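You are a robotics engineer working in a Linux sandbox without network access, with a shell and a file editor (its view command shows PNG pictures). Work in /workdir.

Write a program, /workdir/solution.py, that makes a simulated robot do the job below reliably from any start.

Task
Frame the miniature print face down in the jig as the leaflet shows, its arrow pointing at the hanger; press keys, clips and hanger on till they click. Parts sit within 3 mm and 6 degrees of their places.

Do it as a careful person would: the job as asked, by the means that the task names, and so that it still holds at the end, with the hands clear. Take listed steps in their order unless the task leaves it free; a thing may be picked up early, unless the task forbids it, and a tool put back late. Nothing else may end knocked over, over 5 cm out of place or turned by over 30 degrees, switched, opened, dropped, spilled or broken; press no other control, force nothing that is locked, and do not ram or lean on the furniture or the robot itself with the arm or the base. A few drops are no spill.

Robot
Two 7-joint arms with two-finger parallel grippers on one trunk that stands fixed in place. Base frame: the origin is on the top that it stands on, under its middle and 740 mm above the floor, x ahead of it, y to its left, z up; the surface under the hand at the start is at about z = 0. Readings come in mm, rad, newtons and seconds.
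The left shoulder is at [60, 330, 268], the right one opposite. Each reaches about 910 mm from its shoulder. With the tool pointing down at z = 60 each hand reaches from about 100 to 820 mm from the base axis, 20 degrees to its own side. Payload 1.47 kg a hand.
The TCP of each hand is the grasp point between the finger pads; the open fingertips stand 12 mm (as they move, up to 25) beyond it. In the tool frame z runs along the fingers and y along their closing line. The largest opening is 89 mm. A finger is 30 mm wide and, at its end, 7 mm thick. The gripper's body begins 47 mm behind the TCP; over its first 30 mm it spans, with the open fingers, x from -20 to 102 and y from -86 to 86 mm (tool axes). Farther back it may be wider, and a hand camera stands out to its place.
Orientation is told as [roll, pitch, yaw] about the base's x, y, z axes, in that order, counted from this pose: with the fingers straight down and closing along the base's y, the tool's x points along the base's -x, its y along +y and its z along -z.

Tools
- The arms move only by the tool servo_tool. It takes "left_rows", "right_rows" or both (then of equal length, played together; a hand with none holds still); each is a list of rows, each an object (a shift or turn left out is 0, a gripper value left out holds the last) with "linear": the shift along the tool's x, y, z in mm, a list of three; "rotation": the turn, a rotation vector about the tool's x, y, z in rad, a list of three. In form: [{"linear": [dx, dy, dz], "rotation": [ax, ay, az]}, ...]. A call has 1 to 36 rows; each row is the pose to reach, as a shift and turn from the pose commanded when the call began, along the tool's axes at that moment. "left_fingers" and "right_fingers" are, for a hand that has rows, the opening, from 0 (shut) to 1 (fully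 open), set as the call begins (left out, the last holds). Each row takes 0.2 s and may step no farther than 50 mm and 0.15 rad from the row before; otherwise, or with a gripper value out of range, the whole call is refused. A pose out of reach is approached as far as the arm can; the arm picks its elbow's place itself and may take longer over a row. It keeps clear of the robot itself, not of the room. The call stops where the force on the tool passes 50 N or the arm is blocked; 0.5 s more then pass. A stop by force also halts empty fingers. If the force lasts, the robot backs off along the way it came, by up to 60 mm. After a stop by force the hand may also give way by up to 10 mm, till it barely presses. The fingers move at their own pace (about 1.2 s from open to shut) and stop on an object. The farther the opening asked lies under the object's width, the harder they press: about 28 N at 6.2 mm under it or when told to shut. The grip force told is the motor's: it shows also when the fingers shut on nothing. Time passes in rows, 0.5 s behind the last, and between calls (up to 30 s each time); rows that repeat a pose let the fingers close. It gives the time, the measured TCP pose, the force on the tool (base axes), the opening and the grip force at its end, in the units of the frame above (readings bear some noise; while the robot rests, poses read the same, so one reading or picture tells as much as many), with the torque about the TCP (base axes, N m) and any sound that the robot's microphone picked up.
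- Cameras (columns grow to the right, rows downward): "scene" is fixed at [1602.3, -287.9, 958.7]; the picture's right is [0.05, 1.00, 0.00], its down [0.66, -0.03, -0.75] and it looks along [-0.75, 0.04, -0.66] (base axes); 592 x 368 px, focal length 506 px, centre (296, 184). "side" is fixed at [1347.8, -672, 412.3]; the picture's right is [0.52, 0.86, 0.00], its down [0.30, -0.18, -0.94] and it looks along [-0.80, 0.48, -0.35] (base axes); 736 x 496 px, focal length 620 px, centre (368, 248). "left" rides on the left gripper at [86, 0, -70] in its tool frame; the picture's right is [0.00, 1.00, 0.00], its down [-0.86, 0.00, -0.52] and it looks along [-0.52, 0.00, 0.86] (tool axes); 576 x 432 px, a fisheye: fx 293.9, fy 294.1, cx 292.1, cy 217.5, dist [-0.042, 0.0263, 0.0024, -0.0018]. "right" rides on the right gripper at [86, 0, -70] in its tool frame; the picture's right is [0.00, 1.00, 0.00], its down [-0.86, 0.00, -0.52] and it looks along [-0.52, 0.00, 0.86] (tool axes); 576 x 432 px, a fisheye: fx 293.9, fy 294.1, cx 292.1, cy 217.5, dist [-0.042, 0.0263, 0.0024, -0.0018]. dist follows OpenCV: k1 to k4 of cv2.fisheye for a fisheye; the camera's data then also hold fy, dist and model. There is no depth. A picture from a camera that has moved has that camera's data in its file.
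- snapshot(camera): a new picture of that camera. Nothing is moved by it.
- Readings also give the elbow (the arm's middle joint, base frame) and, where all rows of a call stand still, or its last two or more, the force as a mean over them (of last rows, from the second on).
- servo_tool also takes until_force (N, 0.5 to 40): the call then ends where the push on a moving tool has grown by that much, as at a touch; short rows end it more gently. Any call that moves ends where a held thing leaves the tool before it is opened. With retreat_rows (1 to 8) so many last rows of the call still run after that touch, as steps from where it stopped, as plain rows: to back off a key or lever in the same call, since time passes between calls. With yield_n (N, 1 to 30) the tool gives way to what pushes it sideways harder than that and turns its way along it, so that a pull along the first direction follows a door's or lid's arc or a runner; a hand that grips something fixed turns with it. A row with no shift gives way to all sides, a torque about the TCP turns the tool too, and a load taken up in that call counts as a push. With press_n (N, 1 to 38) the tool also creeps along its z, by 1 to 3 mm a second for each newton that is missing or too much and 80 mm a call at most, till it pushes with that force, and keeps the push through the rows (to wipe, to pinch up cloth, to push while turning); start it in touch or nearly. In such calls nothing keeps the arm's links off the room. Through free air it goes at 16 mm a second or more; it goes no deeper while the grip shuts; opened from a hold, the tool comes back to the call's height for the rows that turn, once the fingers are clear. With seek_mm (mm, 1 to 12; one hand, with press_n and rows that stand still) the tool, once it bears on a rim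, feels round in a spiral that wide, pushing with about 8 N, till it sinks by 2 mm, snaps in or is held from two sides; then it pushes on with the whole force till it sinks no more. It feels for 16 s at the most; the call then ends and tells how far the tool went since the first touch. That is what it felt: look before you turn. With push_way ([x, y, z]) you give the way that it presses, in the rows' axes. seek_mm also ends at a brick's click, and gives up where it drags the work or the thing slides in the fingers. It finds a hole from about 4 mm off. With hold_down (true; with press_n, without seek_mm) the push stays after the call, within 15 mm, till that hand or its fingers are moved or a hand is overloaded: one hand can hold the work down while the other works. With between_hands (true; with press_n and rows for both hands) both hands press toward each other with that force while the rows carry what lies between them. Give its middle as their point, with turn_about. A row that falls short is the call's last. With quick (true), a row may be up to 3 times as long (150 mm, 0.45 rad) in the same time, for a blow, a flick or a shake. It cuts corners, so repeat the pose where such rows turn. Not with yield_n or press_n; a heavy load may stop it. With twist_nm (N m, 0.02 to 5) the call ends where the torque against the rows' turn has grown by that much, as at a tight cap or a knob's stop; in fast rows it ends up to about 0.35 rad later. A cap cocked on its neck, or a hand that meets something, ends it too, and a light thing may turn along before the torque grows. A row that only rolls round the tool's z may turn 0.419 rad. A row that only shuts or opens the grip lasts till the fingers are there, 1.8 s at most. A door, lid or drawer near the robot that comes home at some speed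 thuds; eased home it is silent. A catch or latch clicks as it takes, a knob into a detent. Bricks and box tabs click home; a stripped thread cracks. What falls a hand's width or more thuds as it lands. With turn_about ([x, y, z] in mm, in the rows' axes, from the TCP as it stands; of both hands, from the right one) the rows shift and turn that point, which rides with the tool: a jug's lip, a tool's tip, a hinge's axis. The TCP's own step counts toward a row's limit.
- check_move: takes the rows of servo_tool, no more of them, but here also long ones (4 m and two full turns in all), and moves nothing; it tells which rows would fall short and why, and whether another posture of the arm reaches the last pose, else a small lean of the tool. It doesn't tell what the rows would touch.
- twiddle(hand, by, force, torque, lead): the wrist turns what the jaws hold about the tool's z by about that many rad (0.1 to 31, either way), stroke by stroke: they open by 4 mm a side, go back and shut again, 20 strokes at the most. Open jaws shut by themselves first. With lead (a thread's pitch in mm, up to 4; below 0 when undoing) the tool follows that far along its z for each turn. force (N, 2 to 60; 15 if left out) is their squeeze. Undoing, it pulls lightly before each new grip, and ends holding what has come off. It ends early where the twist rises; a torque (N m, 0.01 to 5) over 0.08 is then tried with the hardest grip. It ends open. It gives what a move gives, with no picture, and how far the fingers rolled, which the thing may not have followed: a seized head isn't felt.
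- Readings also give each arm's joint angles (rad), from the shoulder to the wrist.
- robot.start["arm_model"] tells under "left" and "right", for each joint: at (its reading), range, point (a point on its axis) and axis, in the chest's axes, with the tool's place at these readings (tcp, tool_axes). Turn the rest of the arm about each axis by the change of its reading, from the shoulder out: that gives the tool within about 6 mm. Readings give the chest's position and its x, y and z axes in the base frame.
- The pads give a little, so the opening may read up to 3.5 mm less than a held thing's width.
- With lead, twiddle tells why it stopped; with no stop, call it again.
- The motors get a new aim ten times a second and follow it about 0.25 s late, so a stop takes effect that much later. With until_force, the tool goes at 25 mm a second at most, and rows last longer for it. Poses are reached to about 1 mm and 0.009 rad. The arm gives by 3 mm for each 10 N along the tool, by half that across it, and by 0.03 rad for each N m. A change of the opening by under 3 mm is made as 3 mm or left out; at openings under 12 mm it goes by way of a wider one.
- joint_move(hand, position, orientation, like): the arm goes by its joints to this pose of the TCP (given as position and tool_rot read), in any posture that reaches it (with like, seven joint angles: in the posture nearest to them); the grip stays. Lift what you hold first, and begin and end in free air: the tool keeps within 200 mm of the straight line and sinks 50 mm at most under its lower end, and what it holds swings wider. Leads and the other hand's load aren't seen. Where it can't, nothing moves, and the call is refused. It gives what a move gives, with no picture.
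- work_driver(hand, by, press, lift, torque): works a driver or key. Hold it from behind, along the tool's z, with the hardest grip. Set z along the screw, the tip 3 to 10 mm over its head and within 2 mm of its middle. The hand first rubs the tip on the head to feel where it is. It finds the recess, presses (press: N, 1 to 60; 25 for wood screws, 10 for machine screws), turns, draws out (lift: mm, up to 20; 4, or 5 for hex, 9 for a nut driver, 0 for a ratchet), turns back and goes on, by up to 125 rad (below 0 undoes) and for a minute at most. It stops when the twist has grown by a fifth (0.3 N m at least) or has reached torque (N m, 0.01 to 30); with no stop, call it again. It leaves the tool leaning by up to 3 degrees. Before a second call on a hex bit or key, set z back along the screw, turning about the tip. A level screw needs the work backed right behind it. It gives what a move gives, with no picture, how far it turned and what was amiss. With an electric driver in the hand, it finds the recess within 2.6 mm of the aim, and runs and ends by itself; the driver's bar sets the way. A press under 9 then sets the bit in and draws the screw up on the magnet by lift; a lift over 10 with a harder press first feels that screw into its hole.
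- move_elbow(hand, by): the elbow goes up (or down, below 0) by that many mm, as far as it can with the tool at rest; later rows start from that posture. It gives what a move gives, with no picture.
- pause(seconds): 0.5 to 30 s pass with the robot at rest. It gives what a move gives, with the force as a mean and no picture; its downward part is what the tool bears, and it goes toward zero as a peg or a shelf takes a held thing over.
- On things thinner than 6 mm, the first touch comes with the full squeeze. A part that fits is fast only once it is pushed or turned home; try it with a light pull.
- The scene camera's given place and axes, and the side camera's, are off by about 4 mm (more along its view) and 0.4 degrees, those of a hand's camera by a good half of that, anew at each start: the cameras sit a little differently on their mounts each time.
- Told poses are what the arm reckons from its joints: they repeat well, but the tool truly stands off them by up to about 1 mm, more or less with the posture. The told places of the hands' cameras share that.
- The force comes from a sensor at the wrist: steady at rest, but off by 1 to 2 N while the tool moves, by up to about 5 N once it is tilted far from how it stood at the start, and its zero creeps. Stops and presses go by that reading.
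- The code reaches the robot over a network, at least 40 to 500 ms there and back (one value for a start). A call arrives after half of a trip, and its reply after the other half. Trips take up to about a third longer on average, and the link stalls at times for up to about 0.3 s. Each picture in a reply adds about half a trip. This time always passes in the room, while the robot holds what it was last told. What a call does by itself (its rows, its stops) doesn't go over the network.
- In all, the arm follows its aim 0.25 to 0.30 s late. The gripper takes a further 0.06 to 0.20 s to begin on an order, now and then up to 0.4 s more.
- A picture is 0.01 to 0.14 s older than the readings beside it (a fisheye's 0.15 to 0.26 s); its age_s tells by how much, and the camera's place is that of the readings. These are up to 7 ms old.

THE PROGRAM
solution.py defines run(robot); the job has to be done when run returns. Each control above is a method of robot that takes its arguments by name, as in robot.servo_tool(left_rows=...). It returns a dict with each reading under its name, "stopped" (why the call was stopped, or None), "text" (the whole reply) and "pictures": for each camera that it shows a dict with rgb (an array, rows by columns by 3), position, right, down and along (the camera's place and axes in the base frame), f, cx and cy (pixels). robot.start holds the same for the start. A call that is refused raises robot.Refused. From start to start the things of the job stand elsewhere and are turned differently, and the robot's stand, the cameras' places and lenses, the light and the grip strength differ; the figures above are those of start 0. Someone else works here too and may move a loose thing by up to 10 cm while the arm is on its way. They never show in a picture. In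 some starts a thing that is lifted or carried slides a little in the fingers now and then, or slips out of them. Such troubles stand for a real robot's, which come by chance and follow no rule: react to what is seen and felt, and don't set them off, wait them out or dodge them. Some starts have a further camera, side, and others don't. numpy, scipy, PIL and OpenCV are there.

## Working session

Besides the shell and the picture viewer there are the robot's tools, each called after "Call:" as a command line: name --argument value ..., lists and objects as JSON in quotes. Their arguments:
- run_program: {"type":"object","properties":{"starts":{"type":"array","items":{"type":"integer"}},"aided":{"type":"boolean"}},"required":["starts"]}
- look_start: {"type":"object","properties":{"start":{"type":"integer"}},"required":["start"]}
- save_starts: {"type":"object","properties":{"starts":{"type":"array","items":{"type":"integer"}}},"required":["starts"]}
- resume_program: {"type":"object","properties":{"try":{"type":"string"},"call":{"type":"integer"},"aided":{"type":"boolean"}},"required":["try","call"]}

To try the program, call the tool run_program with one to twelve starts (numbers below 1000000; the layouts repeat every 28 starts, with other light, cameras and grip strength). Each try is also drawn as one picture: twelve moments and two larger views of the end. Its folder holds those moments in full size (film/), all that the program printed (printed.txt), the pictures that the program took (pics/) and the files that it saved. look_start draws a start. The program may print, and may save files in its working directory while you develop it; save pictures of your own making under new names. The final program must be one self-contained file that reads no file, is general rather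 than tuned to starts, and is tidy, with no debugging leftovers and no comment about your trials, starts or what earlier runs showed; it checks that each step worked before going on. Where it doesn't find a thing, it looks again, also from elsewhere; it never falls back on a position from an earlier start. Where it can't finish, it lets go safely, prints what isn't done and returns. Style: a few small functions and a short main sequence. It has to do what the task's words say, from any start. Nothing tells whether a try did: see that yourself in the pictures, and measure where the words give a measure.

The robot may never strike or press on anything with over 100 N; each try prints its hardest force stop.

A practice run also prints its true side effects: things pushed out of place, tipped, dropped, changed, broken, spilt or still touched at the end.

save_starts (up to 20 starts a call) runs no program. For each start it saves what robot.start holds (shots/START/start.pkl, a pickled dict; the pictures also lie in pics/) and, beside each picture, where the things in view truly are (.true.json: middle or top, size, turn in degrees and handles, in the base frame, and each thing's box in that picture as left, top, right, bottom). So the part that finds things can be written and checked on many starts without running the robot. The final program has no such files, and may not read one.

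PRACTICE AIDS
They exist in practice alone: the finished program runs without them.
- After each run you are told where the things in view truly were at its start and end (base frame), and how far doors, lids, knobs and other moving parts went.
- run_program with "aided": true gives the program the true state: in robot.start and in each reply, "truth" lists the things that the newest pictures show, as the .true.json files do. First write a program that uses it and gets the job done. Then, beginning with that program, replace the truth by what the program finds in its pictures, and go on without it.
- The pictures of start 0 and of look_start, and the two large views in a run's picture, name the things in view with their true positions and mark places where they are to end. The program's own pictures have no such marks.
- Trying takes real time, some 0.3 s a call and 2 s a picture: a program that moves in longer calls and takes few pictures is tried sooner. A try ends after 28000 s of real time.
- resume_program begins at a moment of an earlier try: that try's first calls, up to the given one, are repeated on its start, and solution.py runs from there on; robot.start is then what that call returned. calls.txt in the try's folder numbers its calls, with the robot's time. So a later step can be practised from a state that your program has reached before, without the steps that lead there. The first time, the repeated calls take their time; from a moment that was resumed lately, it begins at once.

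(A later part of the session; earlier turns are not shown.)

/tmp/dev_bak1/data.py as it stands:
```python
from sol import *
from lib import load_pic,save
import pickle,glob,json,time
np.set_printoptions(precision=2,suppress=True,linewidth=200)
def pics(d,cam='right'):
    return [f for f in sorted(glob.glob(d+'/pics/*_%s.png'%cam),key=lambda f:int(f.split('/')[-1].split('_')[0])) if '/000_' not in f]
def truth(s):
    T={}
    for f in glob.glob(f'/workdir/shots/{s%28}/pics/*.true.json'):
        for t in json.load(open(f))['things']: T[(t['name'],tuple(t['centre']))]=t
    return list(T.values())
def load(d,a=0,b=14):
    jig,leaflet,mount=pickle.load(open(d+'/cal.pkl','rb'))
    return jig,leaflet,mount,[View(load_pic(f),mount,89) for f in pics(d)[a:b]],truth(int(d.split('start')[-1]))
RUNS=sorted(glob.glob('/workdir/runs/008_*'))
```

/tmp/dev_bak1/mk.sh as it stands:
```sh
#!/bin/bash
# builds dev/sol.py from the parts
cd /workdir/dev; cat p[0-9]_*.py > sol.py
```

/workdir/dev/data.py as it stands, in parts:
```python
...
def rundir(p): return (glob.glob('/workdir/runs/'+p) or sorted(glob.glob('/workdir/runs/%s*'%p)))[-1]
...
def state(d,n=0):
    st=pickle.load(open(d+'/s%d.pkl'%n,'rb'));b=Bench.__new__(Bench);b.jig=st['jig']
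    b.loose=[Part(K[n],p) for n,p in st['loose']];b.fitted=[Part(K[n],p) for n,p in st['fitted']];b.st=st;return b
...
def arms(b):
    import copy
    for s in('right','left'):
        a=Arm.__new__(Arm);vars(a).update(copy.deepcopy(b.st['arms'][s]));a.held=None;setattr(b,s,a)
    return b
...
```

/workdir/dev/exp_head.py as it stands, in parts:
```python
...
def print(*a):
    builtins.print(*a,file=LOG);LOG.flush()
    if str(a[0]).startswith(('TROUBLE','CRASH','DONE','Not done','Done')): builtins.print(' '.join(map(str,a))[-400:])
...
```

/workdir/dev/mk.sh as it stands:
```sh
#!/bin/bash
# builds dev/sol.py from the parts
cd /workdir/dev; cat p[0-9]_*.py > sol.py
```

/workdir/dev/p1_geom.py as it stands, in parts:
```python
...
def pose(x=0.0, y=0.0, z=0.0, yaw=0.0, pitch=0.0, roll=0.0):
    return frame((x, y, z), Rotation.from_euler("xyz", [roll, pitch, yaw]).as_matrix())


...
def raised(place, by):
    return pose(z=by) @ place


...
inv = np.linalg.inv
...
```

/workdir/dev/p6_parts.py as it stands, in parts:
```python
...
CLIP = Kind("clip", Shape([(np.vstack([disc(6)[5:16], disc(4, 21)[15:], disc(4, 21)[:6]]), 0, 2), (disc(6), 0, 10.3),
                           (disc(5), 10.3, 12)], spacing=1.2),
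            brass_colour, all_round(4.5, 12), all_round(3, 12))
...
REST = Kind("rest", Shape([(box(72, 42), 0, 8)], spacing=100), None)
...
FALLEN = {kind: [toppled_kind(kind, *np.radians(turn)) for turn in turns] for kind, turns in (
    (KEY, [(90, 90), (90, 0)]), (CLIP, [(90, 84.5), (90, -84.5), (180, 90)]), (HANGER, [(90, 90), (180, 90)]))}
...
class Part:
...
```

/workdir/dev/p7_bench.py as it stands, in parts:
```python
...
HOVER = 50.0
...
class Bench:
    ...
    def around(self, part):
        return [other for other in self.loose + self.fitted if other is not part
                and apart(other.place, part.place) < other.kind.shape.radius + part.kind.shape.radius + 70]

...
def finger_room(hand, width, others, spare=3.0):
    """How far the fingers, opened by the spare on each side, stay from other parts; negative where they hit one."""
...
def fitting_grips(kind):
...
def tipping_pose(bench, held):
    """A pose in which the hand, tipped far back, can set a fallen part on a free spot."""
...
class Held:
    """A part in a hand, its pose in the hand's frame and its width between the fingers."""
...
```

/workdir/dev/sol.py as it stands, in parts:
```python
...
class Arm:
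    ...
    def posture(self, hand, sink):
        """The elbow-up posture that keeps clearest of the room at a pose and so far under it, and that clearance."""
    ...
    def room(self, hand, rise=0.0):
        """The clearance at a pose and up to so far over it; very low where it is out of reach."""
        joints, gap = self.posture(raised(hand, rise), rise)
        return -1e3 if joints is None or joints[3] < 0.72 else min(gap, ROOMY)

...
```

```bash
cd /workdir/dev && cat p7_bench.py p8_steps.py p9_main.py
```

```text
# ---------------------------------------------------------------- the bench

LEFT_PARK = pose(350, 330, 330, yaw=-0.6 * np.pi)
HOVER = 50.0
TILTS = (0.0, 0.3, 0.5, 0.7, 0.9)


class Bench:
    """The two arms, the jig and all that is known about the parts."""

    def __init__(self, robot):
        views = [View(picture, opening=FULL_OPEN if name in ("left", "right") else None)
                 for name, picture in robot.start["pictures"].items()]
        self.jig = find_jig(views)
        leaflet = find_leaflet(views, self.jig)
        self.right, self.left = Arm(robot, "right", leaflet), Arm(robot, "left", leaflet)
        self.left.travel(LEFT_PARK, floor=170)
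        self.jig = calibrate(self.right, self.jig)
        self.fitted, self.loose, self.rests, self.surveys = [Part(PLATE, self.jig)], [], [], 0

    def survey(self):
        """Looks over the whole board, each time from another side, and lists the loose parts."""
        self.right.set_opening(FULL_OPEN)
        views = survey_views(self.right, self.jig, (0, 1.3, -0.8, 2.4)[self.surveys % 4])
        known, self.loose = self.loose, []
        for kind, count in KIT.items():
            count -= len(self.frame_parts([kind]))
            for part in candidates(kind, views, self.jig, self.loose + self.fitted) if count else ():
                if count and self.confirmed(part, known):
                    self.loose.append(part)
                    count -= 1
        self.surveys += 1
        print('survey', ' '.join('%s:%.2f' % (p.kind.name[:8], p.score) for p in self.loose))

    def confirmed(self, part, known):
        """Whether a find is a part. A small one that wasn't there before may have fallen, and gets a closer look."""
        if any(mistaken(part, other) for other in self.around(part)):
            return False
        if not self.surveys or part.kind not in FALLEN or any(old.kind is part.kind and apart(old.place, part.place) < 3 for old in known):
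            return part.score > 0.28
        closer = examine(self.right, part)
        part.kind, part.place, part.score = closer.kind, closer.place, closer.score
        return part.score > 0.6 and not any(mistaken(part, other) for other in self.around(part))

    def around(self, part):
        return [other for other in self.loose + self.fitted if other is not part
                and apart(other.place, part.place) < other.kind.shape.radius + part.kind.shape.radius + 70]

    def covers(self, part):
        """The loose parts that lie on this one."""
        return [other for other in self.around(part) if other in self.loose and other.kind is not BLOCK
                and overlap(part, other) > 0.01 and rests_on(other, part)]

    def frame_parts(self, kinds):
        return [part for part in self.fitted if part.kind in kinds]


def rests_on(upper, lower):
    points = footprint(upper)
    local = apply(inv(lower.place), points)
    top = lower.kind.shape.span(local)[1]
    return np.isfinite(top).any() and np.median((local[:, 2] - top)[np.isfinite(top)]) > -0.5 * lower.kind.shape.height - 1


def mistaken(part, other):
    """Whether a find is just another look at a part that is known already."""
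    return overlap(part, other) > 0.3 and not (rests_on(part, other) and part.place[2, 3] > other.place[2, 3] + 5)


# ---------------------------------------------------------------- choosing grips and free spots

@dataclass
class Grip:
    """The hand's pose in a part's frame, the part's width there, and how awkward that is."""
    hand: np.ndarray
    width: float
    cost: float = 0.0


def grip_at(x, yaw, tip, width, tilt=0.0):
    """A tilted hand pinches with the fingers' lower corner."""
    corner = pose(-5 / np.tan(2 * tilt), pitch=-tilt) @ pose(15) if tilt else pose()
    return Grip(pose(x, 0, tip, yaw) @ corner @ pose(z=tip_depth(width)), width)


def finger_room(hand, width, others, spare=3.0):
    """How far the fingers, opened by the spare on each side, stay from other parts; negative where they hit one."""
    for margin in (0.5, 2, 4, 6):
        slabs = [(15, width / 2, 7, 0), (15, width / 2, 7, 8), (9, width / 2, 14, 13), (18, width / 2, 21, 32), (22, 0, 70, 68)]
        points = np.array([(x, side * y, up - tip_depth(width)) for half, inner, thick, up in slabs for side in (1, -1)
                           for x in np.linspace(-half - margin, half + margin, 11)
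                           for y in np.linspace(inner + 1, inner + spare + thick + margin, 6)])
        points = apply(hand, points)
        for other in others:
            local = apply(inv(other.place), points)
            if (local[:, 2] < other.kind.shape.span(local)[1] + 0.2).any():
                return margin - 2
    return 6


def awkwardness(arm, hand):
    """A cost for lack of room, at a pose and on the way down to it."""
    return 0.6 * (ROOMY - arm.room(hand, HOVER))


def best_grip(bench, arm, part, grips, seats=()):
    """The least awkward of the grips, for taking the part and bringing it to one of the seats; or None."""
    best = None
    for grip in sorted(grips, key=lambda grip: grip.cost):
        if best and grip.cost >= best.cost:
            break
        tips = apply(part.place @ grip.hand, np.c_[box(15, grip.width / 2), np.full(4, -tip_depth(grip.width))])
        if (tips[:, 2] < heights(tips, bench.jig, ()) - 1).any():
            continue
        fingers = finger_room(part.place @ grip.hand, grip.width, bench.around(part))
        cost = grip.cost + 1.5 * (6 - fingers)
        if fingers < 0 or (best and cost >= best.cost):
            continue
        cost += awkwardness(arm, part.place @ grip.hand)
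        if cost < 100:
            cost += min([awkwardness(arm, seat @ grip.hand) for seat in seats] or [0])
        if cost < (best.cost if best else 100):
            best = Grip(grip.hand, grip.width, cost)
    return best


def fitting_grips(kind):
    grips = [grip_at(*grip) for grip in kind.grips]
    for grip in grips:
        ahead = inv(grip.hand)[0, 3] - (20 if kind in SHEETS else 0)
        turn = abs(wrap(yaw_of(grip.hand), kind.shape.period if kind is CLIP else np.pi))
        grip.cost = 0.12 * abs(ahead) + 3 * turn + 40 * tilt_of(grip.hand)
    return grips


def towing_grips(arm, part):
    """Grips for which the hand may lean outward, so as to reach far."""
    outward = np.arctan2(*(part.place[:2, 3] - arm.shoulder[:2])[::-1])
    grips = []
    for tow, tilt in product(part.kind.tows, TILTS[:1] if part.kind in SHEETS else TILTS):
        turn = abs(wrap(yaw_of(part.place) + tow[1] - outward))
        if not tilt or turn < 1.3:
            grips.append(grip_at(*tow, tilt))
            grips[-1].cost = 3 * tilt + tilt * turn + 0.1 * abs(tow[0]) + 9 * (tow[3] < 5)
    return grips


def free_spots(bench, arm, part):
    """Places on the board where the part can be put down, the best first."""
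    others = [other for other in bench.loose + bench.fitted + bench.rests if other is not part]
    taken = cKDTree(np.vstack([footprint(other, 4.0) for other in others])[:, :2])
    outline = footprint(Part(part.kind, pose()), 4.0)
    spots = []
    for x, y in ground(bench.jig @ pose(BOARD_SHIFT), BOARD_HALF, 0, 15.0).reshape(-1, 3)[:, :2]:
        for turn in (0, 0.4, -0.4, 0.8, -0.8, 1.2, -1.2, 1.57) if part.kind.shape.radius > 30 else (0,):
            spot = pose(x, y, BOARD_Z, yaw_of(part.place) + turn)
            points = apply(spot, outline)
            gap = taken.query(points[:, :2], distance_upper_bound=35)[0].min() if on_board(points, bench.jig, 12).all() else 0
            if gap > 8:
                reach = abs(np.hypot(*(spot[:2, 3] - arm.shoulder[:2])) - 500)
                spots.append((max(35 - gap, 0) + 0.1 * max(reach - 90, 0) + 0.02 * apart(spot, part.place) + abs(turn), spot))
    return [spot for _, spot in sorted(spots, key=lambda pair: pair[0])[:120]]


def spot_for(bench, held):
    """A free spot where the held part can be put down, and taken up again with ease."""
    arm, kind, others = held.arm, held.part.kind, bench.loose + bench.fitted
    for spot in free_spots(bench, arm, held.part):
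        hand = held.hand_for(spot)
        if awkwardness(arm, hand) < 3 and finger_room(hand, held.width, others) > 1:
            again = best_grip(bench, arm, Part(kind, spot), fitting_grips(kind))
            if again and (again.cost < 5 or kind in SHEETS):
                return spot
    raise Trouble("no free spot for the %s" % kind.name)


def tipping_pose(bench, held):
    """A pose in which the hand, tipped far back, can set a fallen part on a free spot."""
    arm = held.arm
    tops = np.vstack([footprint(other, 4.0) + (0, 0, other.kind.shape.height) for other in bench.loose + bench.fitted + bench.rests])
    for spot, turn in product(free_spots(bench, arm, held.part), (0, 0.6, -0.6)):
        outward = np.arctan2(*(spot[:2, 3] - arm.shoulder[:2])[::-1])
        hand = pose(*spot[:3, 3], outward + turn, -1.12) @ pose(15, 0, tip_depth(held.width))
        gaps = cKDTree(tops).query(apply(hand, HAND_BALLS[:, :3]))[0] - HAND_BALLS[:, 3]
        if on_board(spot[:3, 3], bench.jig, 35) and gaps.min() > 8 and arm.room(hand, HOVER) > 3:
            return hand
    raise Trouble("no free spot for the %s" % held.part.kind.name)


# ---------------------------------------------------------------- handling one part

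@dataclass
class Held:
    """A part in a hand, its pose in the hand's frame and its width between the fingers."""
    arm: Arm
    part: Part
    in_hand: np.ndarray
    width: float

    def __post_init__(self):
        shape = self.part.kind.shape
        corners = np.array(list(product(*zip([*shape.low, 0], [*shape.high, shape.height]))))
        self.arm.load, self.arm.held = np.vstack([FINGERTIPS, apply(self.in_hand, corners)]), self

    def hand_for(self, place):
        return place @ inv(self.in_hand)

    def height_over(self, place):
        return (self.arm.hand @ self.in_hand - place)[2, 3]

    def still_held(self):
        return abs(self.arm.opening - self.width) < 4 and self.arm.squeeze > 4

    def check(self):
        if not self.still_held():
            raise Trouble("the %s is not in the fingers" % self.part.kind.name)

    def locate(self, view):
        """Finds the part in a picture: it sits as it was gripped, or has slid down in the fingers. False if it isn't there."""
        kind, guess = self.part.kind, view.hand @ self.in_hand
        axes, turn = abs(self.in_hand[:3, :3].T), 0.2 if kind is CLIP else 0.015
        steady, slid = (fit([view], kind.shape, raised(guess, -down), np.r_[axes @ shifts, axes @ (0, tip, turn)])
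                        for down, shifts, tip in ((0, (2.0, 1.5, 0.4), 0.02), (3.5, (0.6, 1.0, 3.5), 0.08)))
        found = slid if slid.support > steady.support + (0.08 if apart(steady.place, guess) < 1.2 else -0.05) else steady
        print('  held', 'SLID' if found is slid else '', *['%.2f %s' % (f.support, six_of(inv(guess) @ f.place) * [1, 1, 1, 57, 57, 57]) for f in (steady, slid)])
        if found.support > 0.45:
            self.in_hand = inv(view.hand) @ found.place
        return found.support > 0.45

    def release(self, spare=3.5):
        self.arm.set_opening(self.width + 2 * spare)
        self.arm.load, self.arm.held = FINGERTIPS, None


def shut_on(arm, kind, width):
    """Sheets are held lightly, lest they buckle."""
    arm.set_opening(width - 2 if kind in (PANE, MAT, PRINT) else max(width - 7, 0))


def pick(bench, arm, part, grip):
    """Looks at the part once more, takes it and lifts it."""
    kind, others = part.kind, bench.around(part)
    arm.travel(raised(part.place @ grip.hand, HOVER), HOVER)
    arm.set_opening(min(grip.width + 45, FULL_OPEN))
    above = [(other.kind.shape, other.place) for other in others if other.place[2, 3] >= part.place[2, 3] - 3]
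    seen = fit([arm.look()], kind.shape, part.place, (5, 5, 0.5 if arm is bench.right else 3, 0, 0, 4 / kind.shape.radius), above)
    print('  pick', kind.name, 'support %.2f' % seen.support, six_of(inv(part.place) @ seen.place)[[0, 1, 2, 5]], 'cost %.1f tilt %.1f width %d' % (grip.cost, tilt_of(grip.hand), grip.width), 'twist', arm.joints[2])
    if seen.support < 0.5:
        raise Trouble("the %s is not where it was" % kind.name)
    if arm is bench.right:
        part.place = seen.place
    hand = part.place @ grip.hand
    spare = 3 + np.clip(finger_room(hand, grip.width, others) - 1.5, 0, 4)
    if kind in SHEETS and tilt_of(grip.hand) > 0.1:
        hand, spare = raised(hand, -2), min(spare, 4)
    arm.glide(raised(hand, 22), opening=grip.width + 2 * spare, hold=4)
    arm.glide(hand, speed=25, until_force=4, hold=1)
    if (arm.hand - part.place @ grip.hand)[2, 3] > 2:
        raise Trouble("the fingers met something beside the %s" % kind.name)
    shut_on(arm, kind, grip.width)
    print('  grip', arm.opening, arm.squeeze, (arm.hand - hand)[:3, 3], 'twist', arm.joints[2])
    held = Held(arm, part, inv(arm.hand) @ part.place, grip.width)
    held.in_hand[1, 3] = inv(grip.hand)[1, 3]
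    held.check()
    bench.loose.remove(part)
    if kind in SHEETS:
        bench.rests.append(Part(REST, part.place))
    arm.shift(z=HOVER, speed=80, hold=2)
    held.check()
    if arm is bench.right and not held.locate(arm.look()):
        arm.touch_down(HOVER + 1)
        held.release(5)
        raise Trouble("the %s sits badly in the fingers" % kind.name)
    return held


def put_down(bench, held):
    """Sets the held part on a free spot of the board."""
    arm, part = held.arm, held.part
    part.place = arm.hand @ held.in_hand
    spot = spot_for(bench, held)
    arm.travel(held.hand_for(raised(spot, 20)), 20)
    held.check()
    arm.touch_down(22)
    print('  put down', (inv(bench.jig) @ spot)[:2, 3], held.height_over(spot))
    held.release(5)
    arm.shift(z=HOVER)
    part.place = spot
    bench.loose.append(part)


def move_away(bench, part):
    """Takes a part that is in the way, or too far off, to a free spot within easy reach."""
    grip = best_grip(bench, bench.right, part, towing_grips(bench.right, part) + fitting_grips(part.kind))
    if grip is None:
        raise Trouble("the %s can't be got at" % part.kind.name)
    put_down(bench, pick(bench, bench.right, part, grip))


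def set_upright(bench, part):
    """Gives a fallen part a quarter turn toward its base."""
    arm = bench.right
    grip = best_grip(bench, arm, part, fitting_grips(part.kind))
    if grip is None:
        raise Trouble("the %s can't be got at" % part.kind.name)
    held = pick(bench, arm, part, grip)
    arm.travel(raised(tipping_pose(bench, held), 25), 25)
    held.check()
    arm.touch_down(28)
    print('  tipped', arm.hand[:3, 3], arm.joints, arm.clearance(arm.joints))
    held.release(6)
    arm.shift(z=HOVER)


def tidy(bench):
    """Surveys the board, rights what has fallen over and takes what is loose off the jig."""
    for _ in range(4):
        bench.survey()
        fallen = [part for part in bench.loose if part.kind not in KIT]
        strays = [part for part in bench.loose if part.kind is not BLOCK and overlap(part, bench.fitted[0]) > 0.05]
        if not fallen + strays:
            return
        (set_upright if fallen else move_away)(bench, (fallen + strays)[0])


def take(bench, arm, kind, seats, grips):
    """Takes the handiest loose part of the kind, first clearing what lies on it or drawing it nearer."""
    for _ in range(4):
        parts = [part for part in bench.loose if part.kind is kind]
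        free = [part for part in parts if not bench.covers(part)]
        options = [(best_grip(bench, arm, part, grips, seats), part) for part in free]
        grip, part = min(options, key=lambda option: option[0].cost if option[0] else np.inf, default=(None, None))
        if grip and (grip.cost < 10 or kind in SHEETS or arm.room(part.place @ grip.hand) > 15):
            return pick(bench, arm, part, grip)
        tows = [(best_grip(bench, bench.right, part, towing_grips(bench.right, part)), part) for part in free]
        if any(tow for tow, _ in tows):
            move_away(bench, min(tows, key=lambda option: option[0].cost if option[0] else np.inf)[1])
        else:
            move_away(bench, obstacle(bench, kind, parts))
            bench.survey()
    raise Trouble("no %s can be got at" % kind.name)


def obstacle(bench, kind, parts):
    """The loose part that is most in the way of these. Where none was found, the backing may hide one."""
    movable = [other for other in bench.loose if other.kind is not BLOCK and not bench.covers(other)]
    if parts:
        near_by = [other for other in movable if other in bench.around(parts[0])]
        gaps = [cKDTree(footprint(other)[:, :2]).query(footprint(parts[0])[:, :2])[0].min() for other in near_by]
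        suspects = [near_by[np.argmin(gaps)]] if near_by and min(gaps) < 25 else []
    else:
        suspects = [other for other in movable if other.kind is BACKING]
    if not suspects:
        raise Trouble("no %s is in sight and free" % kind.name)
    return suspects[0]


# ---------------------------------------------------------------- fitting parts

FRAME_TOP = BOARD_Z + PLATE_H + RAIL_H


def line_up(bench, held, seats, gap):
    """Brings the held part over the handiest seat, by pictures that show it together with the frame. Returns that seat."""
    arm, kind, origin = held.arm, held.part.kind, bench.jig
    if kind in RAILS + (KEY,):
        guide = merged(bench.frame_parts(RAILS if kind is KEY else RAILS + (PLATE,)), origin)
    else:
        guide = merged([Part(Kind("frame", FRAME, None), origin @ pose(z=PLATE_H))], origin)
    seat = min(seats, key=lambda seat: awkwardness(arm, held.hand_for(origin @ seat)))
    arm.travel(held.hand_for(raised(origin @ seat, gap)), gap)
    for tries_left in (3, 2, 1, 0):
        held.check()
        view = arm.look()
        if not held.locate(view):
            raise Trouble("the %s has slipped in the fingers" % kind.name)
        place = view.hand @ held.in_hand
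        base = fit([view], guide, origin, (2.5, 2.5, 0.5, 0, 0, 0.012), [(kind.shape, place)])
        origin = base.place
        miss = six_of(inv(raised(origin @ seat, gap)) @ place)
        print('  line', '%.2f/%d' % (base.support, base.count),
              'base', six_of(inv(bench.jig) @ origin)[[0, 1, 2, 5]] * [1, 1, 1, 57], 'miss', miss * [1, 1, 1, 57, 57, 57])
        if base.support < 0.5:
            raise Trouble("the frame is not as it was left")
        if not tries_left or max(abs(miss[0]), abs(miss[1]) + abs(miss[5]) * kind.shape.radius / 2) < 0.4:
            break
        arm.correct(held.hand_for(raised(origin @ seat, gap)))
    return origin @ seat


def back_off(arm, opening=FULL_OPEN):
    """Raises the empty hand straight up from the frame."""
    arm.glide(pose(*arm.goal[:2, 3], FRAME_TOP + 55, yaw_of(arm.goal)))
    arm.glide(raised(arm.goal, 15), opening=opening, hold=7)


def inspect(bench, kind, seat):
    """Backs off and looks at a part in its seat. Returns how far it is off."""
    back_off(bench.right)
    others = [(other.kind.shape, other.place) for other in bench.frame_parts(RAILS)]
    found = fit([bench.right.look()], kind.shape, seat, (3, 3, 1, 0.02, 0.02, 3 / kind.shape.radius), others)
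    miss = six_of(inv(seat) @ found.place)
    print('  result', kind.name, '%.2f/%d' % (found.support, found.count), miss * [1, 1, 1, 57, 57, 57])
    if found.support < 0.5:
        raise Trouble("the %s is not in its place" % kind.name)
    return miss


def slide_on(held, seat):
    """Lowers a key into its pocket, or a clip or the hanger onto the pins, feeling round where it meets a rim."""
    arm = held.arm
    lowest = max(arm.hand[2, 3] - held.height_over(seat), FRAME_TOP + tip_depth(held.width))
    arm.touch_down(arm.hand[2, 3] - lowest + 1)
    print('  down', arm.hand[2, 3] - lowest, six_of(inv(seat) @ arm.hand @ held.in_hand)[:2])
    if arm.hand[2, 3] > lowest + 2.2:
        arm.press(6)
    if arm.hand[2, 3] > lowest + 2.2:
        arm.glide(arm.goal, hold=5, press_n=8, seek_mm=3)
        print('  seek', arm.hand[2, 3] - lowest, six_of(inv(seat) @ arm.hand @ held.in_hand)[:2], arm.stopped)
        arm.press(6)
    if arm.hand[2, 3] > lowest + 2.2:
        raise Trouble("the %s doesn't go into its place" % held.part.kind.name)


def press_home(held, seat):
    """Puts a key, a clip or the hanger on, lets go and presses it home with the shut fingertips."""
    arm, kind, clicks = held.arm, held.part.kind, held.arm.clicks
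    slide_on(held, seat)
    held.release()
    top = pose(*seat[:2, 3], seat[2, 3] + kind.shape.height + tip_depth(0), yaw_of(arm.goal))
    for _ in range(2):
        if arm.clicks > clicks:
            return
        arm.shift(z=top[2, 3] + 14 - arm.hand[2, 3])
        arm.glide(raised(top, 14), opening=0, hold=4)
        arm.touch_down(16)
        print('  top', (arm.hand - top)[:3, 3])
        arm.press(14, 22, 30, 38, 38)
    if arm.clicks == clicks:
        raise Trouble("the %s didn't click" % kind.name)


def lies_flat(arm, kind, seat):
    """Feels with the open fingers whether both ends of a sheet lie at its depth in the frame."""
    top = seat[2, 3] + kind.shape.prisms[0][2] + tip_depth(FULL_OPEN) - 0.7
    probes = [pose(*seat[:2, 3], top, yaw_of(seat) + turn) for turn in (np.pi / 2, -np.pi / 2)]
    probe = min(probes, key=lambda hand: awkwardness(arm, hand))
    back_off(arm)
    arm.travel(raised(probe, 25), 25, FRAME_TOP + 15)
    arm.touch_down(arm.hand[2, 3] - top + 3)
    print('  probe', arm.hand[2, 3] - top)
    gap = arm.hand[2, 3] - top
    back_off(arm)
    if gap < -1.2:
        raise Trouble("the %s is not in the frame" % kind.name)
    return gap < 1.5


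def tuck_in(arm, seat):
    """Wipes along the frame's back toward the opening from all four sides, for a sheet that hangs on its rim."""
    arm.set_opening(0)
    for x, y, way in ((22, 28, np.pi / 2), (-22, -28, -np.pi / 2), (60.5, -20, 0), (-60.5, 20, np.pi)):
        rim = pose(*apply(seat, (x, y, 0))[:2], FRAME_TOP + tip_depth(0), yaw_of(seat) + way)
        hand = min((pose(yaw=np.pi / 2), pose(yaw=-np.pi / 2)), key=lambda hand: awkwardness(arm, rim @ hand))
        arm.travel(rim @ pose(7 + 14, 0, 14) @ hand, floor=FRAME_TOP + 20)
        arm.touch_down(16)
        arm.shift(*(rim[:3, 0] * -15.5), speed=15, until_force=8, hold=1)
        arm.shift(z=20)


def either_way(seat):
    return [seat, seat @ pose(yaw=np.pi)]


def take_for(bench, kind, seats):
    return take(bench, bench.right, kind, [bench.jig @ seat for seat in seats], fitting_grips(kind))


def fit_rail(bench, kind, seat):
    """Lowers the rail past its neighbours' mitres, then between the jig's corners."""
    held = take_for(bench, kind, [seat])
    arm, goal = held.arm, line_up(bench, held, [seat], RAIL_H + 5)
    arm.glide(held.hand_for(goal @ pose(0, -2, RAIL_H + 3)))
    arm.touch_down(10)
    for x, y in ((0, 0.9), (1.3, 1.3), (-1.3, 1.3), (0, 2.2), (2.4, 1.3), (-2.4, 1.3)):
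        arm.glide(held.hand_for(goal @ pose(x, y, 11)), speed=60, hold=1)
        arm.touch_down(12.5)
        print('  lower', x, y, held.height_over(goal), six_of(inv(goal) @ arm.hand @ held.in_hand)[:2])
        if held.height_over(goal) < 2:
            break
    else:
        raise Trouble("the rail doesn't go into the jig")
    arm.glide(held.hand_for(goal @ pose(0, -0.5)), speed=20, hold=1)
    held.release()
    if abs(inspect(bench, kind, goal)[:3]).max() > 2.2:
        raise Trouble("the rail lies askew")


def fit_key(bench, kind, seat):
    held = take_for(bench, kind, either_way(seat))
    press_home(held, line_up(bench, held, either_way(seat), kind.shape.height + 4))
    back_off(bench.right)


def fit_on_pins(bench, kind, seat):
    seats = [seat] if kind is CLIP else either_way(seat)
    held = take_for(bench, kind, seats)
    goal = line_up(bench, held, seats, 10)
    press_home(held, goal)
    inspect(bench, kind, goal)


def meeting_place(bench):
    """Where the hands can meet with most room: the print stands upright there, its face toward the left hand."""
    places = [pose(x, y, z, turn) @ frame((0, 0, 0), np.c_[(0, 0, 1), (1, 0, 0), (0, 1, 0)])
              for x, y, z, turn in product((380, 440), (0, 60), (170, 220), (0, -0.4))]
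    return max(places, key=lambda place: min(bench.left.room(place @ GIVING.hand), bench.right.room(place @ OVER @ TAKING.hand),
                                             bench.right.room(place @ OVER @ raised(TAKING.hand, 70))))


GIVING, TAKING = grip_at(20, 0, -3.5, 55), grip_at(-20, 0, -3.0, 55)
OVER, HANGING = pose(z=2, roll=np.pi), pose(pitch=np.pi / 2)


def swing_up(arm, hand):
    """Goes to a pose with the fingers level, by way of one with the fingers down."""
    arm.travel(hand @ pose(z=40) @ HANGING)
    arm.glide(hand, hold=2)
    print('  swung', arm.joints, arm.clearance(arm.joints), six_of(inv(hand) @ arm.hand))


def turn_print_over(bench):
    """The left hand lifts the print and offers its back to the right hand."""
    left, right = bench.left, bench.right
    right.travel(bench.jig @ pose(80, -130, 150, np.pi / 2))
    given = take(bench, left, PRINT, (), [GIVING, Grip(pose(yaw=np.pi) @ GIVING.hand, 55)])
    if given.in_hand[0, 0] < 0:
        given.in_hand = given.in_hand @ pose(yaw=np.pi)
    place = meeting_place(bench)
    print('  meet', place[:3, 3])
    swing_up(left, given.hand_for(place))
    given.check()
    place = place @ OVER
    swing_up(right, place @ raised(TAKING.hand, 70))
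    for gap in (30, 0):
        seen = fit([right.look()], PRINT.shape, place, (6, 5, 5, 0.03, 0.03, 0.03))
        print('  offered %.2f' % seen.support, six_of(inv(place) @ seen.place) * [1, 1, 1, 57, 57, 57])
        if seen.support < 0.45:
            raise Trouble("the print is not in the left hand")
        place = seen.place
        right.glide(place @ raised(TAKING.hand, gap), speed=50, opening=67, hold=3)
    shut_on(right, PRINT, 55)
    held = Held(right, given.part, inv(right.hand) @ place, 55)
    held.check()
    given.release(7)
    left.glide(left.goal @ pose(z=70))
    left.glide(left.goal @ pose(z=60) @ HANGING)
    left.travel(LEFT_PARK, floor=100)
    right.glide(right.goal @ HANGING)
    print('  after', left.joints, right.joints)
    return held


def fit_sheet(bench, kind, seat):
    seats = either_way(seat)
    held = turn_print_over(bench) if kind is PRINT else take_for(bench, kind, seats)
    if kind in (PRINT, BACKING):
        view = held.arm.look()
        held.in_hand, seats = inv(view.hand) @ top_end(kind, view, view.hand @ held.in_hand), [seat]
    arm, goal = held.arm, line_up(bench, held, seats, FRAME_TOP - BOARD_Z - seat[2, 3] + 4)
    arm.touch_down(arm.hand[2, 3] - tip_depth(held.width) - FRAME_TOP + 1)
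    print('  lower', arm.hand[2, 3] - tip_depth(held.width) - FRAME_TOP, six_of(inv(goal) @ arm.hand @ held.in_hand)[:2])
    held.release(3)
    for _ in range(2):
        if lies_flat(arm, kind, goal):
            return
        arm.look()
        tuck_in(arm, goal)
    if not lies_flat(arm, kind, goal):
        raise Trouble("the %s hangs on the frame's rim" % kind.name)


STEPS = ([(fit_rail, kind, seat) for kind, seat in RAIL_SEATS] + [(fit_key, KEY, seat) for seat in KEY_SEATS]
         + [(fit_sheet, kind, seat) for kind, seat in SHEET_SEATS.items()]
         + [(fit_on_pins, CLIP, seat) for seat in CLIP_SEATS] + [(fit_on_pins, HANGER, HANGER_SEAT)])


# ---------------------------------------------------------------- the job

TRIES_PER_STEP = 5


def let_go(bench):
    """Frees both hands: what they still hold is laid on the board."""
    for arm in (bench.left, bench.right):
        if tilt_of(arm.hand) > 1.2:
            arm.glide(arm.goal @ pose(z=60) @ HANGING)
        arm.shift(z=max(0, 110 - arm.hand[2, 3]))
        if arm.held and arm.held.still_held():
            put_down(bench, arm.held)
        arm.load, arm.held = FINGERTIPS, None
        arm.set_opening(FULL_OPEN)
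    if apart(bench.left.hand, LEFT_PARK) > 20:
        bench.left.travel(LEFT_PARK, floor=100)


def do_step(bench, action, kind, seat):
    """Fits one part. After a mishap it frees the hands, looks over the board and tries again."""
    for attempt in range(TRIES_PER_STEP):
        try:
            if attempt:
                let_go(bench)
                tidy(bench)
            action(bench, kind, seat)
            bench.fitted.append(Part(kind, bench.jig @ seat))
            return True
        except (Trouble, bench.right.robot.Refused) as trouble:
            print("TROUBLE %s: %s" % (kind.name, trouble), bench.right.robot.n)
            bench.right.look()
    return False
```

```bash
cd /workdir/dev && cat e_steps.py exp_head.py mkexp.py data.py ed.py t.py looks.py tr.py st.py; ls ../runs | tail -30
```

```text
def run(robot):
    robot=Counted(robot,STATE['call'] if STATE else 0)
    if STATE: b=restore(robot,STATE)
    else: b=Bench(robot)
    if not STATE or RESURVEY: b.survey()
    try:
        while len(b.fitted)<=min(len(STEPS),LAST+1):
            n=len(b.fitted)-1;dump(b,'s%d'%n);print('STEP',n,STEPS[n][1].name,'call',robot.n)
            if not do_step(b,*STEPS[n]): break
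        dump(b,'s99')
    except Exception as e: print('CRASH',traceback.format_exc())
    print('DONE',len(b.fitted)-1)

import pickle,copy,traceback,builtins
np.set_printoptions(precision=2,suppress=True,linewidth=200)
LOG=open('log.txt','w');LOOKS=[];SHORT=[]
def print(*a):
    builtins.print(*a,file=LOG);LOG.flush()
    if str(a[0]).startswith(('TROUBLE','CRASH','DONE','Not done','Done')): builtins.print(' '.join(map(str,a))[-400:])
_note=Arm._note
def _n2(s,r):
    _note(s,r)
    x=[l[:110] for l in s.text.split('\n') if not l.startswith(('time_s','left_','right_','chest','right joints','left joints','stopped in row','hardest','stops so','the right tool went'))]
    if x and r is not s.robot.start: print('   !!',x)
Arm._note=_n2
_look=Arm.look
def _l2(s):
    v=_look(s);h=s.held
    LOOKS.append(dict(side=s.side,call=s.robot.n,mount=s.mount,opening=s.opening,offset=np.mean(s.offsets,0),kind=h and h.part.kind.name,in_hand=h and h.in_hand,lens={k:x for k,x in v.lens.items() if k!='rgb'}))
    pickle.dump(LOOKS,open('looks.pkl','wb'));print('   #%d'%(len(LOOKS)-1))
    return v
Arm.look=_l2
class Counted:
    def __init__(s,r,n=0): s.r,s.n,s.start,s.Refused=r,n,r.start,r.Refused
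    def __getattr__(s,k):
        def f(**a):
            out=getattr(s.r,k)(**a);s.n+=1;return out
        return f
def dump(b,name):
    arms={a.side:{k:v for k,v in vars(a).items() if k not in('robot','held')} for a in(b.right,b.left)}
    pickle.dump(dict(jig=b.jig,arms=arms,call=b.right.robot.n,**{k:[(p.kind.name,p.place) for p in getattr(b,k)] for k in('loose','fitted','rests')}),open(name+'.pkl','wb'))
def restore(robot,d):
    K={k.name:k for k in list(KIT)+[PLATE,REST]+sum(FALLEN.values(),[])};b=Bench.__new__(Bench);b.surveys=1;b.jig=np.array(d['jig'])
    for s in('right','left'):
        a=Arm.__new__(Arm);a.clicks=0;vars(a).update(copy.deepcopy(d['arms'][s]));a.robot=robot;a.held=None;setattr(b,s,a)
        if abs(a.joints-robot.start[s+'_joint angles']).max()>.01: a._note(robot.start);a.goal=a.hand
    for k in('loose','fitted','rests'): setattr(b,k,[Part(K[n],np.array(p)) for n,p in d.get(k,[])])
    return b
import sys,pickle,base64,subprocess,glob,numpy as np
# usage: mkexp.py body.py [run:step] [NAME=value ...]
subprocess.run(['sh','/workdir/dev/mk.sh'],cwd='/workdir/dev')
s=open('/workdir/dev/sol.py').read()+open('/workdir/dev/exp_head.py').read()+'STATE=None;RESURVEY=0;LAST=99\n'
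for a in sys.argv[2:]:
    if '=' in a: s+=a+'\n';continue
    r,n=a.split(':');d=sorted(glob.glob('/workdir/runs/%s'%r))[-1];st=pickle.load(open(d+'/s%s.pkl'%n,'rb'));print('resume',d.split('/')[-1],'at call',st['call'])
    s+='import base64\nSTATE=pickle.loads(base64.b64decode(%r))\n'%base64.b64encode(pickle.dumps(st))
open('/workdir/solution.py','w').write(s+open(sys.argv[1]).read())
from sol import *
from lib import load_pic,save
import pickle,glob,json,time,sys
np.set_printoptions(precision=2,suppress=True,linewidth=200)
S=np.array([1,1,1,57.3,57.3,57.3])
def rundir(p): return (glob.glob('/workdir/runs/'+p) or sorted(glob.glob('/workdir/runs/%s*'%p)))[-1]
def pics(d,cam='right'):
    return [f for f in sorted(glob.glob(d+'/pics/*_%s.png'%cam),key=lambda f:int(f.split('/')[-1].split('_')[0])) if '/000_' not in f]
def truth(s):
    T={}
    for f in glob.glob(f'/workdir/shots/{s%28}/pics/*.true.json'):
        for t in json.load(open(f))['things']: T[(t['name'],tuple(t['centre']))]=t
    return list(T.values())
K={k.name:k for k in list(KIT)+[PLATE]}
def state(d,n=0):
    st=pickle.load(open(d+'/s%d.pkl'%n,'rb'));b=Bench.__new__(Bench);b.jig=st['jig']
    b.loose=[Part(K[n],p) for n,p in st['loose']];b.fitted=[Part(K[n],p) for n,p in st['fitted']];b.st=st;return b
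def view(d,b,f,opening=89,side='right'):
    a=b.st['arms'][side];return View(load_pic(f),a['mount'],opening,np.mean(a['offsets'],0))
def load(p,a=4,z=14):
    d=rundir(p)
    if glob.glob(d+'/cal.pkl'):
        jig,leaflet,mount=pickle.load(open(d+'/cal.pkl','rb'));b=Bench.__new__(Bench);b.jig=jig;b.loose=[];b.fitted=[Part(PLATE,jig)]
        return b,[View(load_pic(f),mount,89) for f in pics(d)[a:z]]
    b=state(d);return b,[view(d,b,f) for f in pics(d)[a:z]]
def draw(v,shape,place,im=None,k=3,col=(255,0,0)):
    if im is None: im=cv2.resize(v.rgb.astype(np.uint8),None,fx=k,fy=k,interpolation=cv2.INTER_CUBIC)
    e=shape.seen_edges(apply(inv(place),v.place[:3,3]))
    for p in v.project(apply(place,e[:,:3])): cv2.circle(im,tuple(int(x) for x in (p+.5)*k),1,col,-1)
    return im
def crop(v,im,point,r,k=3):
    c=(v.project(np.array([point]))[0]*k).astype(int);return cv2.getRectSubPix(im,(2*r,2*r),(float(c[0]),float(c[1])))
def show(ims,cols=4):
    while len(ims)%cols: ims.append(ims[0]*0)
    cv2.imwrite('/tmp/a.png',np.vstack([np.hstack(ims[i:i+cols]) for i in range(0,len(ims),cols)])[...,::-1])
def arms(b):
    import copy
    for s in('right','left'):
        a=Arm.__new__(Arm);vars(a).update(copy.deepcopy(b.st['arms'][s]));a.held=None;setattr(b,s,a)
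    return b
K['rest']=REST
def looks(p):
    d=sorted(glob.glob('/workdir/runs/%s'%p))[-1];L=pickle.load(open(d+'/looks.pkl','rb'))
    fs=[f for f in sorted(glob.glob(d+'/pics/*.png'),key=lambda f:(int(f.split('/')[-1].split('_')[0]),f)) if '/000_' not in f][-len(L):]
    def get(k):
        l=L[k];v=View(load_pic(fs[k]),l['mount'],l['opening'],l['offset']);v.info=l;return v
    return d,get,L
def sub(f,a,b,n=1):
    s=open(f).read();assert a in s,(f,a);open(f,'w').write(s.replace(a,b) if n==0 else s.replace(a,b,n))
def swap(f,start,end,new):
    s=open(f).read();a=s.index(start);b=s.index(end,a+1) if end else len(s);open(f,'w').write(s[:a]+new+s[b:])
from data import *
t=time.time()
for k,v in FALLEN.items():
    for f in v: print(f.name,f.shape.low,f.shape.high,round(f.shape.height,1),np.round(f.grips,1).tolist(),len(f.shape.edges))
d=rundir('024_start8');b=arms(state(d,13));b.rests=[Part(REST,p) for n,p in b.st['rests']];a=b.right
p=[p for p in b.loose if p.kind is CLIP][0];b.loose.remove(p);f=FALLEN[CLIP][0];p.kind=f
g=best_grip(b,a,p,fitting_grips(f));print(g)
h=tipping_pose(b,Held(a,p,inv(g.hand),g.width));print(h,a.posture(raised(h,25),25),time.time()-t)
import sys,glob,cv2,pickle,numpy as np
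# usage: looks.py run k1,k2,... [cols] [scale]   (k as in log.txt)
d=sorted(glob.glob('/workdir/runs/%s'%sys.argv[1]))[-1]
def look_files(d):
    L=pickle.load(open(d+'/looks.pkl','rb'))
    fs=[f for f in sorted(glob.glob(d+'/pics/*.png'),key=lambda f:(int(f.split('/')[-1].split('_')[0]),f)) if '/000_' not in f]
    return fs[len(fs)-len(L):],L
fs,L=look_files(d)
ks=[int(k) for k in sys.argv[2].split(',')];c=int(sys.argv[3]) if len(sys.argv)>3 else 3;s=float(sys.argv[4]) if len(sys.argv)>4 else .85
ims=[]
for k in ks:
    im=cv2.resize(cv2.imread(fs[k]),None,fx=s,fy=s,interpolation=cv2.INTER_AREA if s<1 else cv2.INTER_CUBIC);cv2.putText(im,'#%d'%k,(3,14),0,.5,(0,0,255),2);ims.append(im)
while len(ims)%c: ims.append(ims[0]*0)
cv2.imwrite('/tmp/a.png',np.vstack([np.hstack(ims[i:i+c]) for i in range(0,len(ims),c)]));print(len(fs),len(L))
import sys,glob
# usage: tr.py run [before] [after] [nth,...]
for d in sorted(glob.glob('/workdir/runs/%s'%sys.argv[1])):
    L=open(d+'/log.txt').read().split('\n');a=int(sys.argv[2]) if len(sys.argv)>2 else 5;b=int(sys.argv[3]) if len(sys.argv)>3 else 2
    out=[]
    for l in L:
        if l.startswith('   #') and out and out[-1].lstrip().startswith('#'): out[-1]='   '+out[-1].split()[0]+' - '+l.strip()
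        else: out.append(l)
    T=[i for i,l in enumerate(out) if l.startswith(('TROUBLE','CRASH'))]
    if len(sys.argv)>4: T=[T[int(k)] for k in sys.argv[4].split(',')]
    show=sorted({j for i in T for j in range(max(0,i-a),min(len(out),i+b+1))})
    if show: print('==',d.split('/')[-1])
    for j in show: print(('' if j-1 in show else '..\n')+' '.join(out[j].split())[:190])
import re,glob,sys,numpy as np,collections
np.set_printoptions(precision=2,suppress=True,linewidth=200)
num=lambda s:[float(x) for x in re.findall(r'-?\d+\.?\d*(?:e-?\d+)?',s)]
R=collections.defaultdict(list)
for d in sorted(sum([glob.glob('/workdir/runs/%s*'%p) for p in sys.argv[1:]],[])):
    cur={}
    for l in open(d+'/log.txt'):
        if l.startswith('STEP'): cur=dict(d=d.split('start')[1],n=int(l.split()[1]),seek=0,low=0);R[cur['n']].append(cur)
        if l.startswith('  down'): cur['down']=num(l)
        if l.startswith('  seek'): cur['seek']+=1
        if l.startswith('  lower'): cur['low']+=1
        if l.startswith('  press'): cur['f']=num(l)[0]
        if l.startswith('  result'): cur['res']=num(l[l.index('['):])
        if 'SLID' in l: print('SLID',d[-11:],cur.get('n'),' '.join(l.split())[9:150])
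for n in sorted(R):
    r=R[n];s='step %d:'%n
    if n<4: s+=' tries '+' '.join(str(c['low']) for c in r)
    if any('down' in c for c in r): s+=' down '+' '.join('%.1f%s'%(c['down'][0],'s'*c['seek']) for c in r if 'down' in c)+' | F '+' '.join('%d'%c.get('f',0) for c in r if 'down' in c)
    X=np.array([c['res'] for c in r if 'res' in c])
    if len(X): s+='\n     res mean %s sd %s'%(X.mean(0)[[0,1,2,5]],X.std(0)[[0,1,2,5]])+(' yaw %s'%np.round(X[:,5],1) if n>11 else '')
    if n not in(8,9,10,11): print(s)
012_start13
013_start13
014_start24
015_start13
015_start24
016_start13
017_start13
018_start13
018_start24
019_start24
020_start24
021_start24
022_start24
023_start13
023_start2
023_start7
024_start0
024_start1
024_start10
024_start11
024_start12
024_start14
024_start3
024_start4
024_start5
024_start6
024_start8
024_start9
025_start1
026_start1
```

View /workdir/start0/pics/000_scene.png

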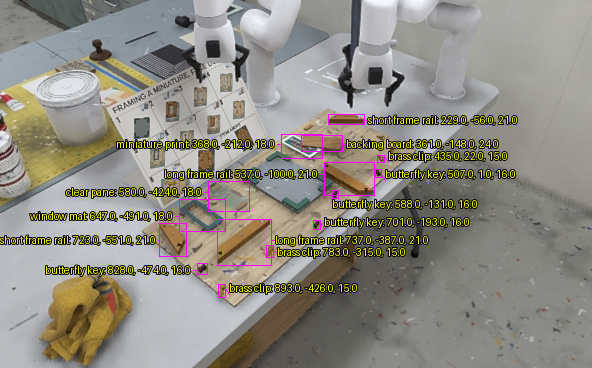

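```bash
cd /workdir/dev && cat > t.py <<'E'
from data import *
t=time.time()
for k,v in FALLEN.items():
    for f in v: print(f.name,f.shape.low,f.shape.high,round(f.shape.height,1),np.round(f.grips,1).tolist(),len(f.shape.edges))
d=rundir('024_start8');b=arms(state(d,13));b.rests=[Part(REST,p) for n,p in b.st['rests']];a=b.right
for p in [p for p in b.loose if p.kind is CLIP]:
  f=FALLEN[CLIP][0];p.kind=f;print(p.place[:3,3],np.hypot(*(p.place[:2,3]-a.shoulder[:2])))
  for yaw in np.arange(8)*np.pi/4:
    p.place=pose(*p.place[:3,3],yaw)
    g=fitting_grips(f)[0]
    print(round(yaw,2),finger_room(p.place@g.hand,g.width,b.around(p)),a.room(p.place@g.hand,HOVER),end=' | ')
  print()
b.loose.remove(p)
h=tipping_pose(b,Held(a,p,inv(g.hand),g.width));print(h,a.posture(raised(h,25),25),time.time()-t)
E
sh mk.sh; python3 t.py
```

```text
fallen key [ -8.   -10.25] [ 8.   10.25] 11.5 [[6.5, 0.0, 1.0, 18.5], [-6.5, 3.1, 1.0, 18.5]] 166
fallen key [-8.   -6.75] [8.   6.75] 18.5 [[6.5, 0.0, 1.0, 11.5], [-6.5, 3.1, 1.0, 11.5]] 166
fallen clip [ -7.   -16.41] [ 7.   16.41] 12.0 [[7.5, 0.0, 1.0, 30.8]] 323
fallen clip [ -7.   -16.41] [ 7.   16.41] 12.0 [[7.5, 0.0, 1.0, 30.8]] 323
fallen clip [ -7.   -16.45] [ 7.   16.45] 12.0 [[7.5, 0.0, 1.0, 30.9], [-7.5, 3.1, 1.0, 30.9]] 323
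fallen hanger [ -5.7 -18.8] [ 5.7 18.8] 11.6 [[8.8, 0.0, 1.0, 35.6]] 452
fallen hanger [ -6.8 -18.8] [ 6.8 18.8] 9.4 [[7.7, 0.0, 1.0, 35.6], [-7.7, 3.1, 1.0, 35.6]] 452
[ 813.5  -357.49    9.  ] 753.879555233348
0.0 6 -1000.0 | 0.79 6 -1000.0 | 1.57 6 -1000.0 | 2.36 6 -1000.0 | 3.14 6 -1000.0 | 3.93 6 -1000.0 | 4.71 6 -1000.0 | 5.5 6 -1000.0 | 
[380.41 -93.84   9.  ] 397.7977999181451
0.0 6 25.0 | 0.79 6 25.0 | 1.57 6 25.0 | 2.36 6 25.0 | 3.14 4 25.0 | 3.93 6 25.0 | 4.71 0 25.0 | 5.5 6 25.0 | 
[ 693.25 -290.78    9.  ] 634.3198840823136
0.0 6 25.0 | 0.79 6 25.0 | 1.57 6 25.0 | 2.36 6 25.0 | 3.14 6 25.0 | 3.93 6 25.0 | 4.71 6 25.0 | 5.5 6 25.0 | 
[[  0.43   0.15  -0.89 536.93]
 [ -0.06   0.99   0.13 -88.56]
 [  0.9    0.     0.44  33.45]
 [  0.     0.     0.     1.  ]] (array([ 0.7 ,  0.42,  0.  ,  2.32, -2.07,  0.89,  2.75]), np.float64(17.37550705866161)) 0.8011298179626465
```

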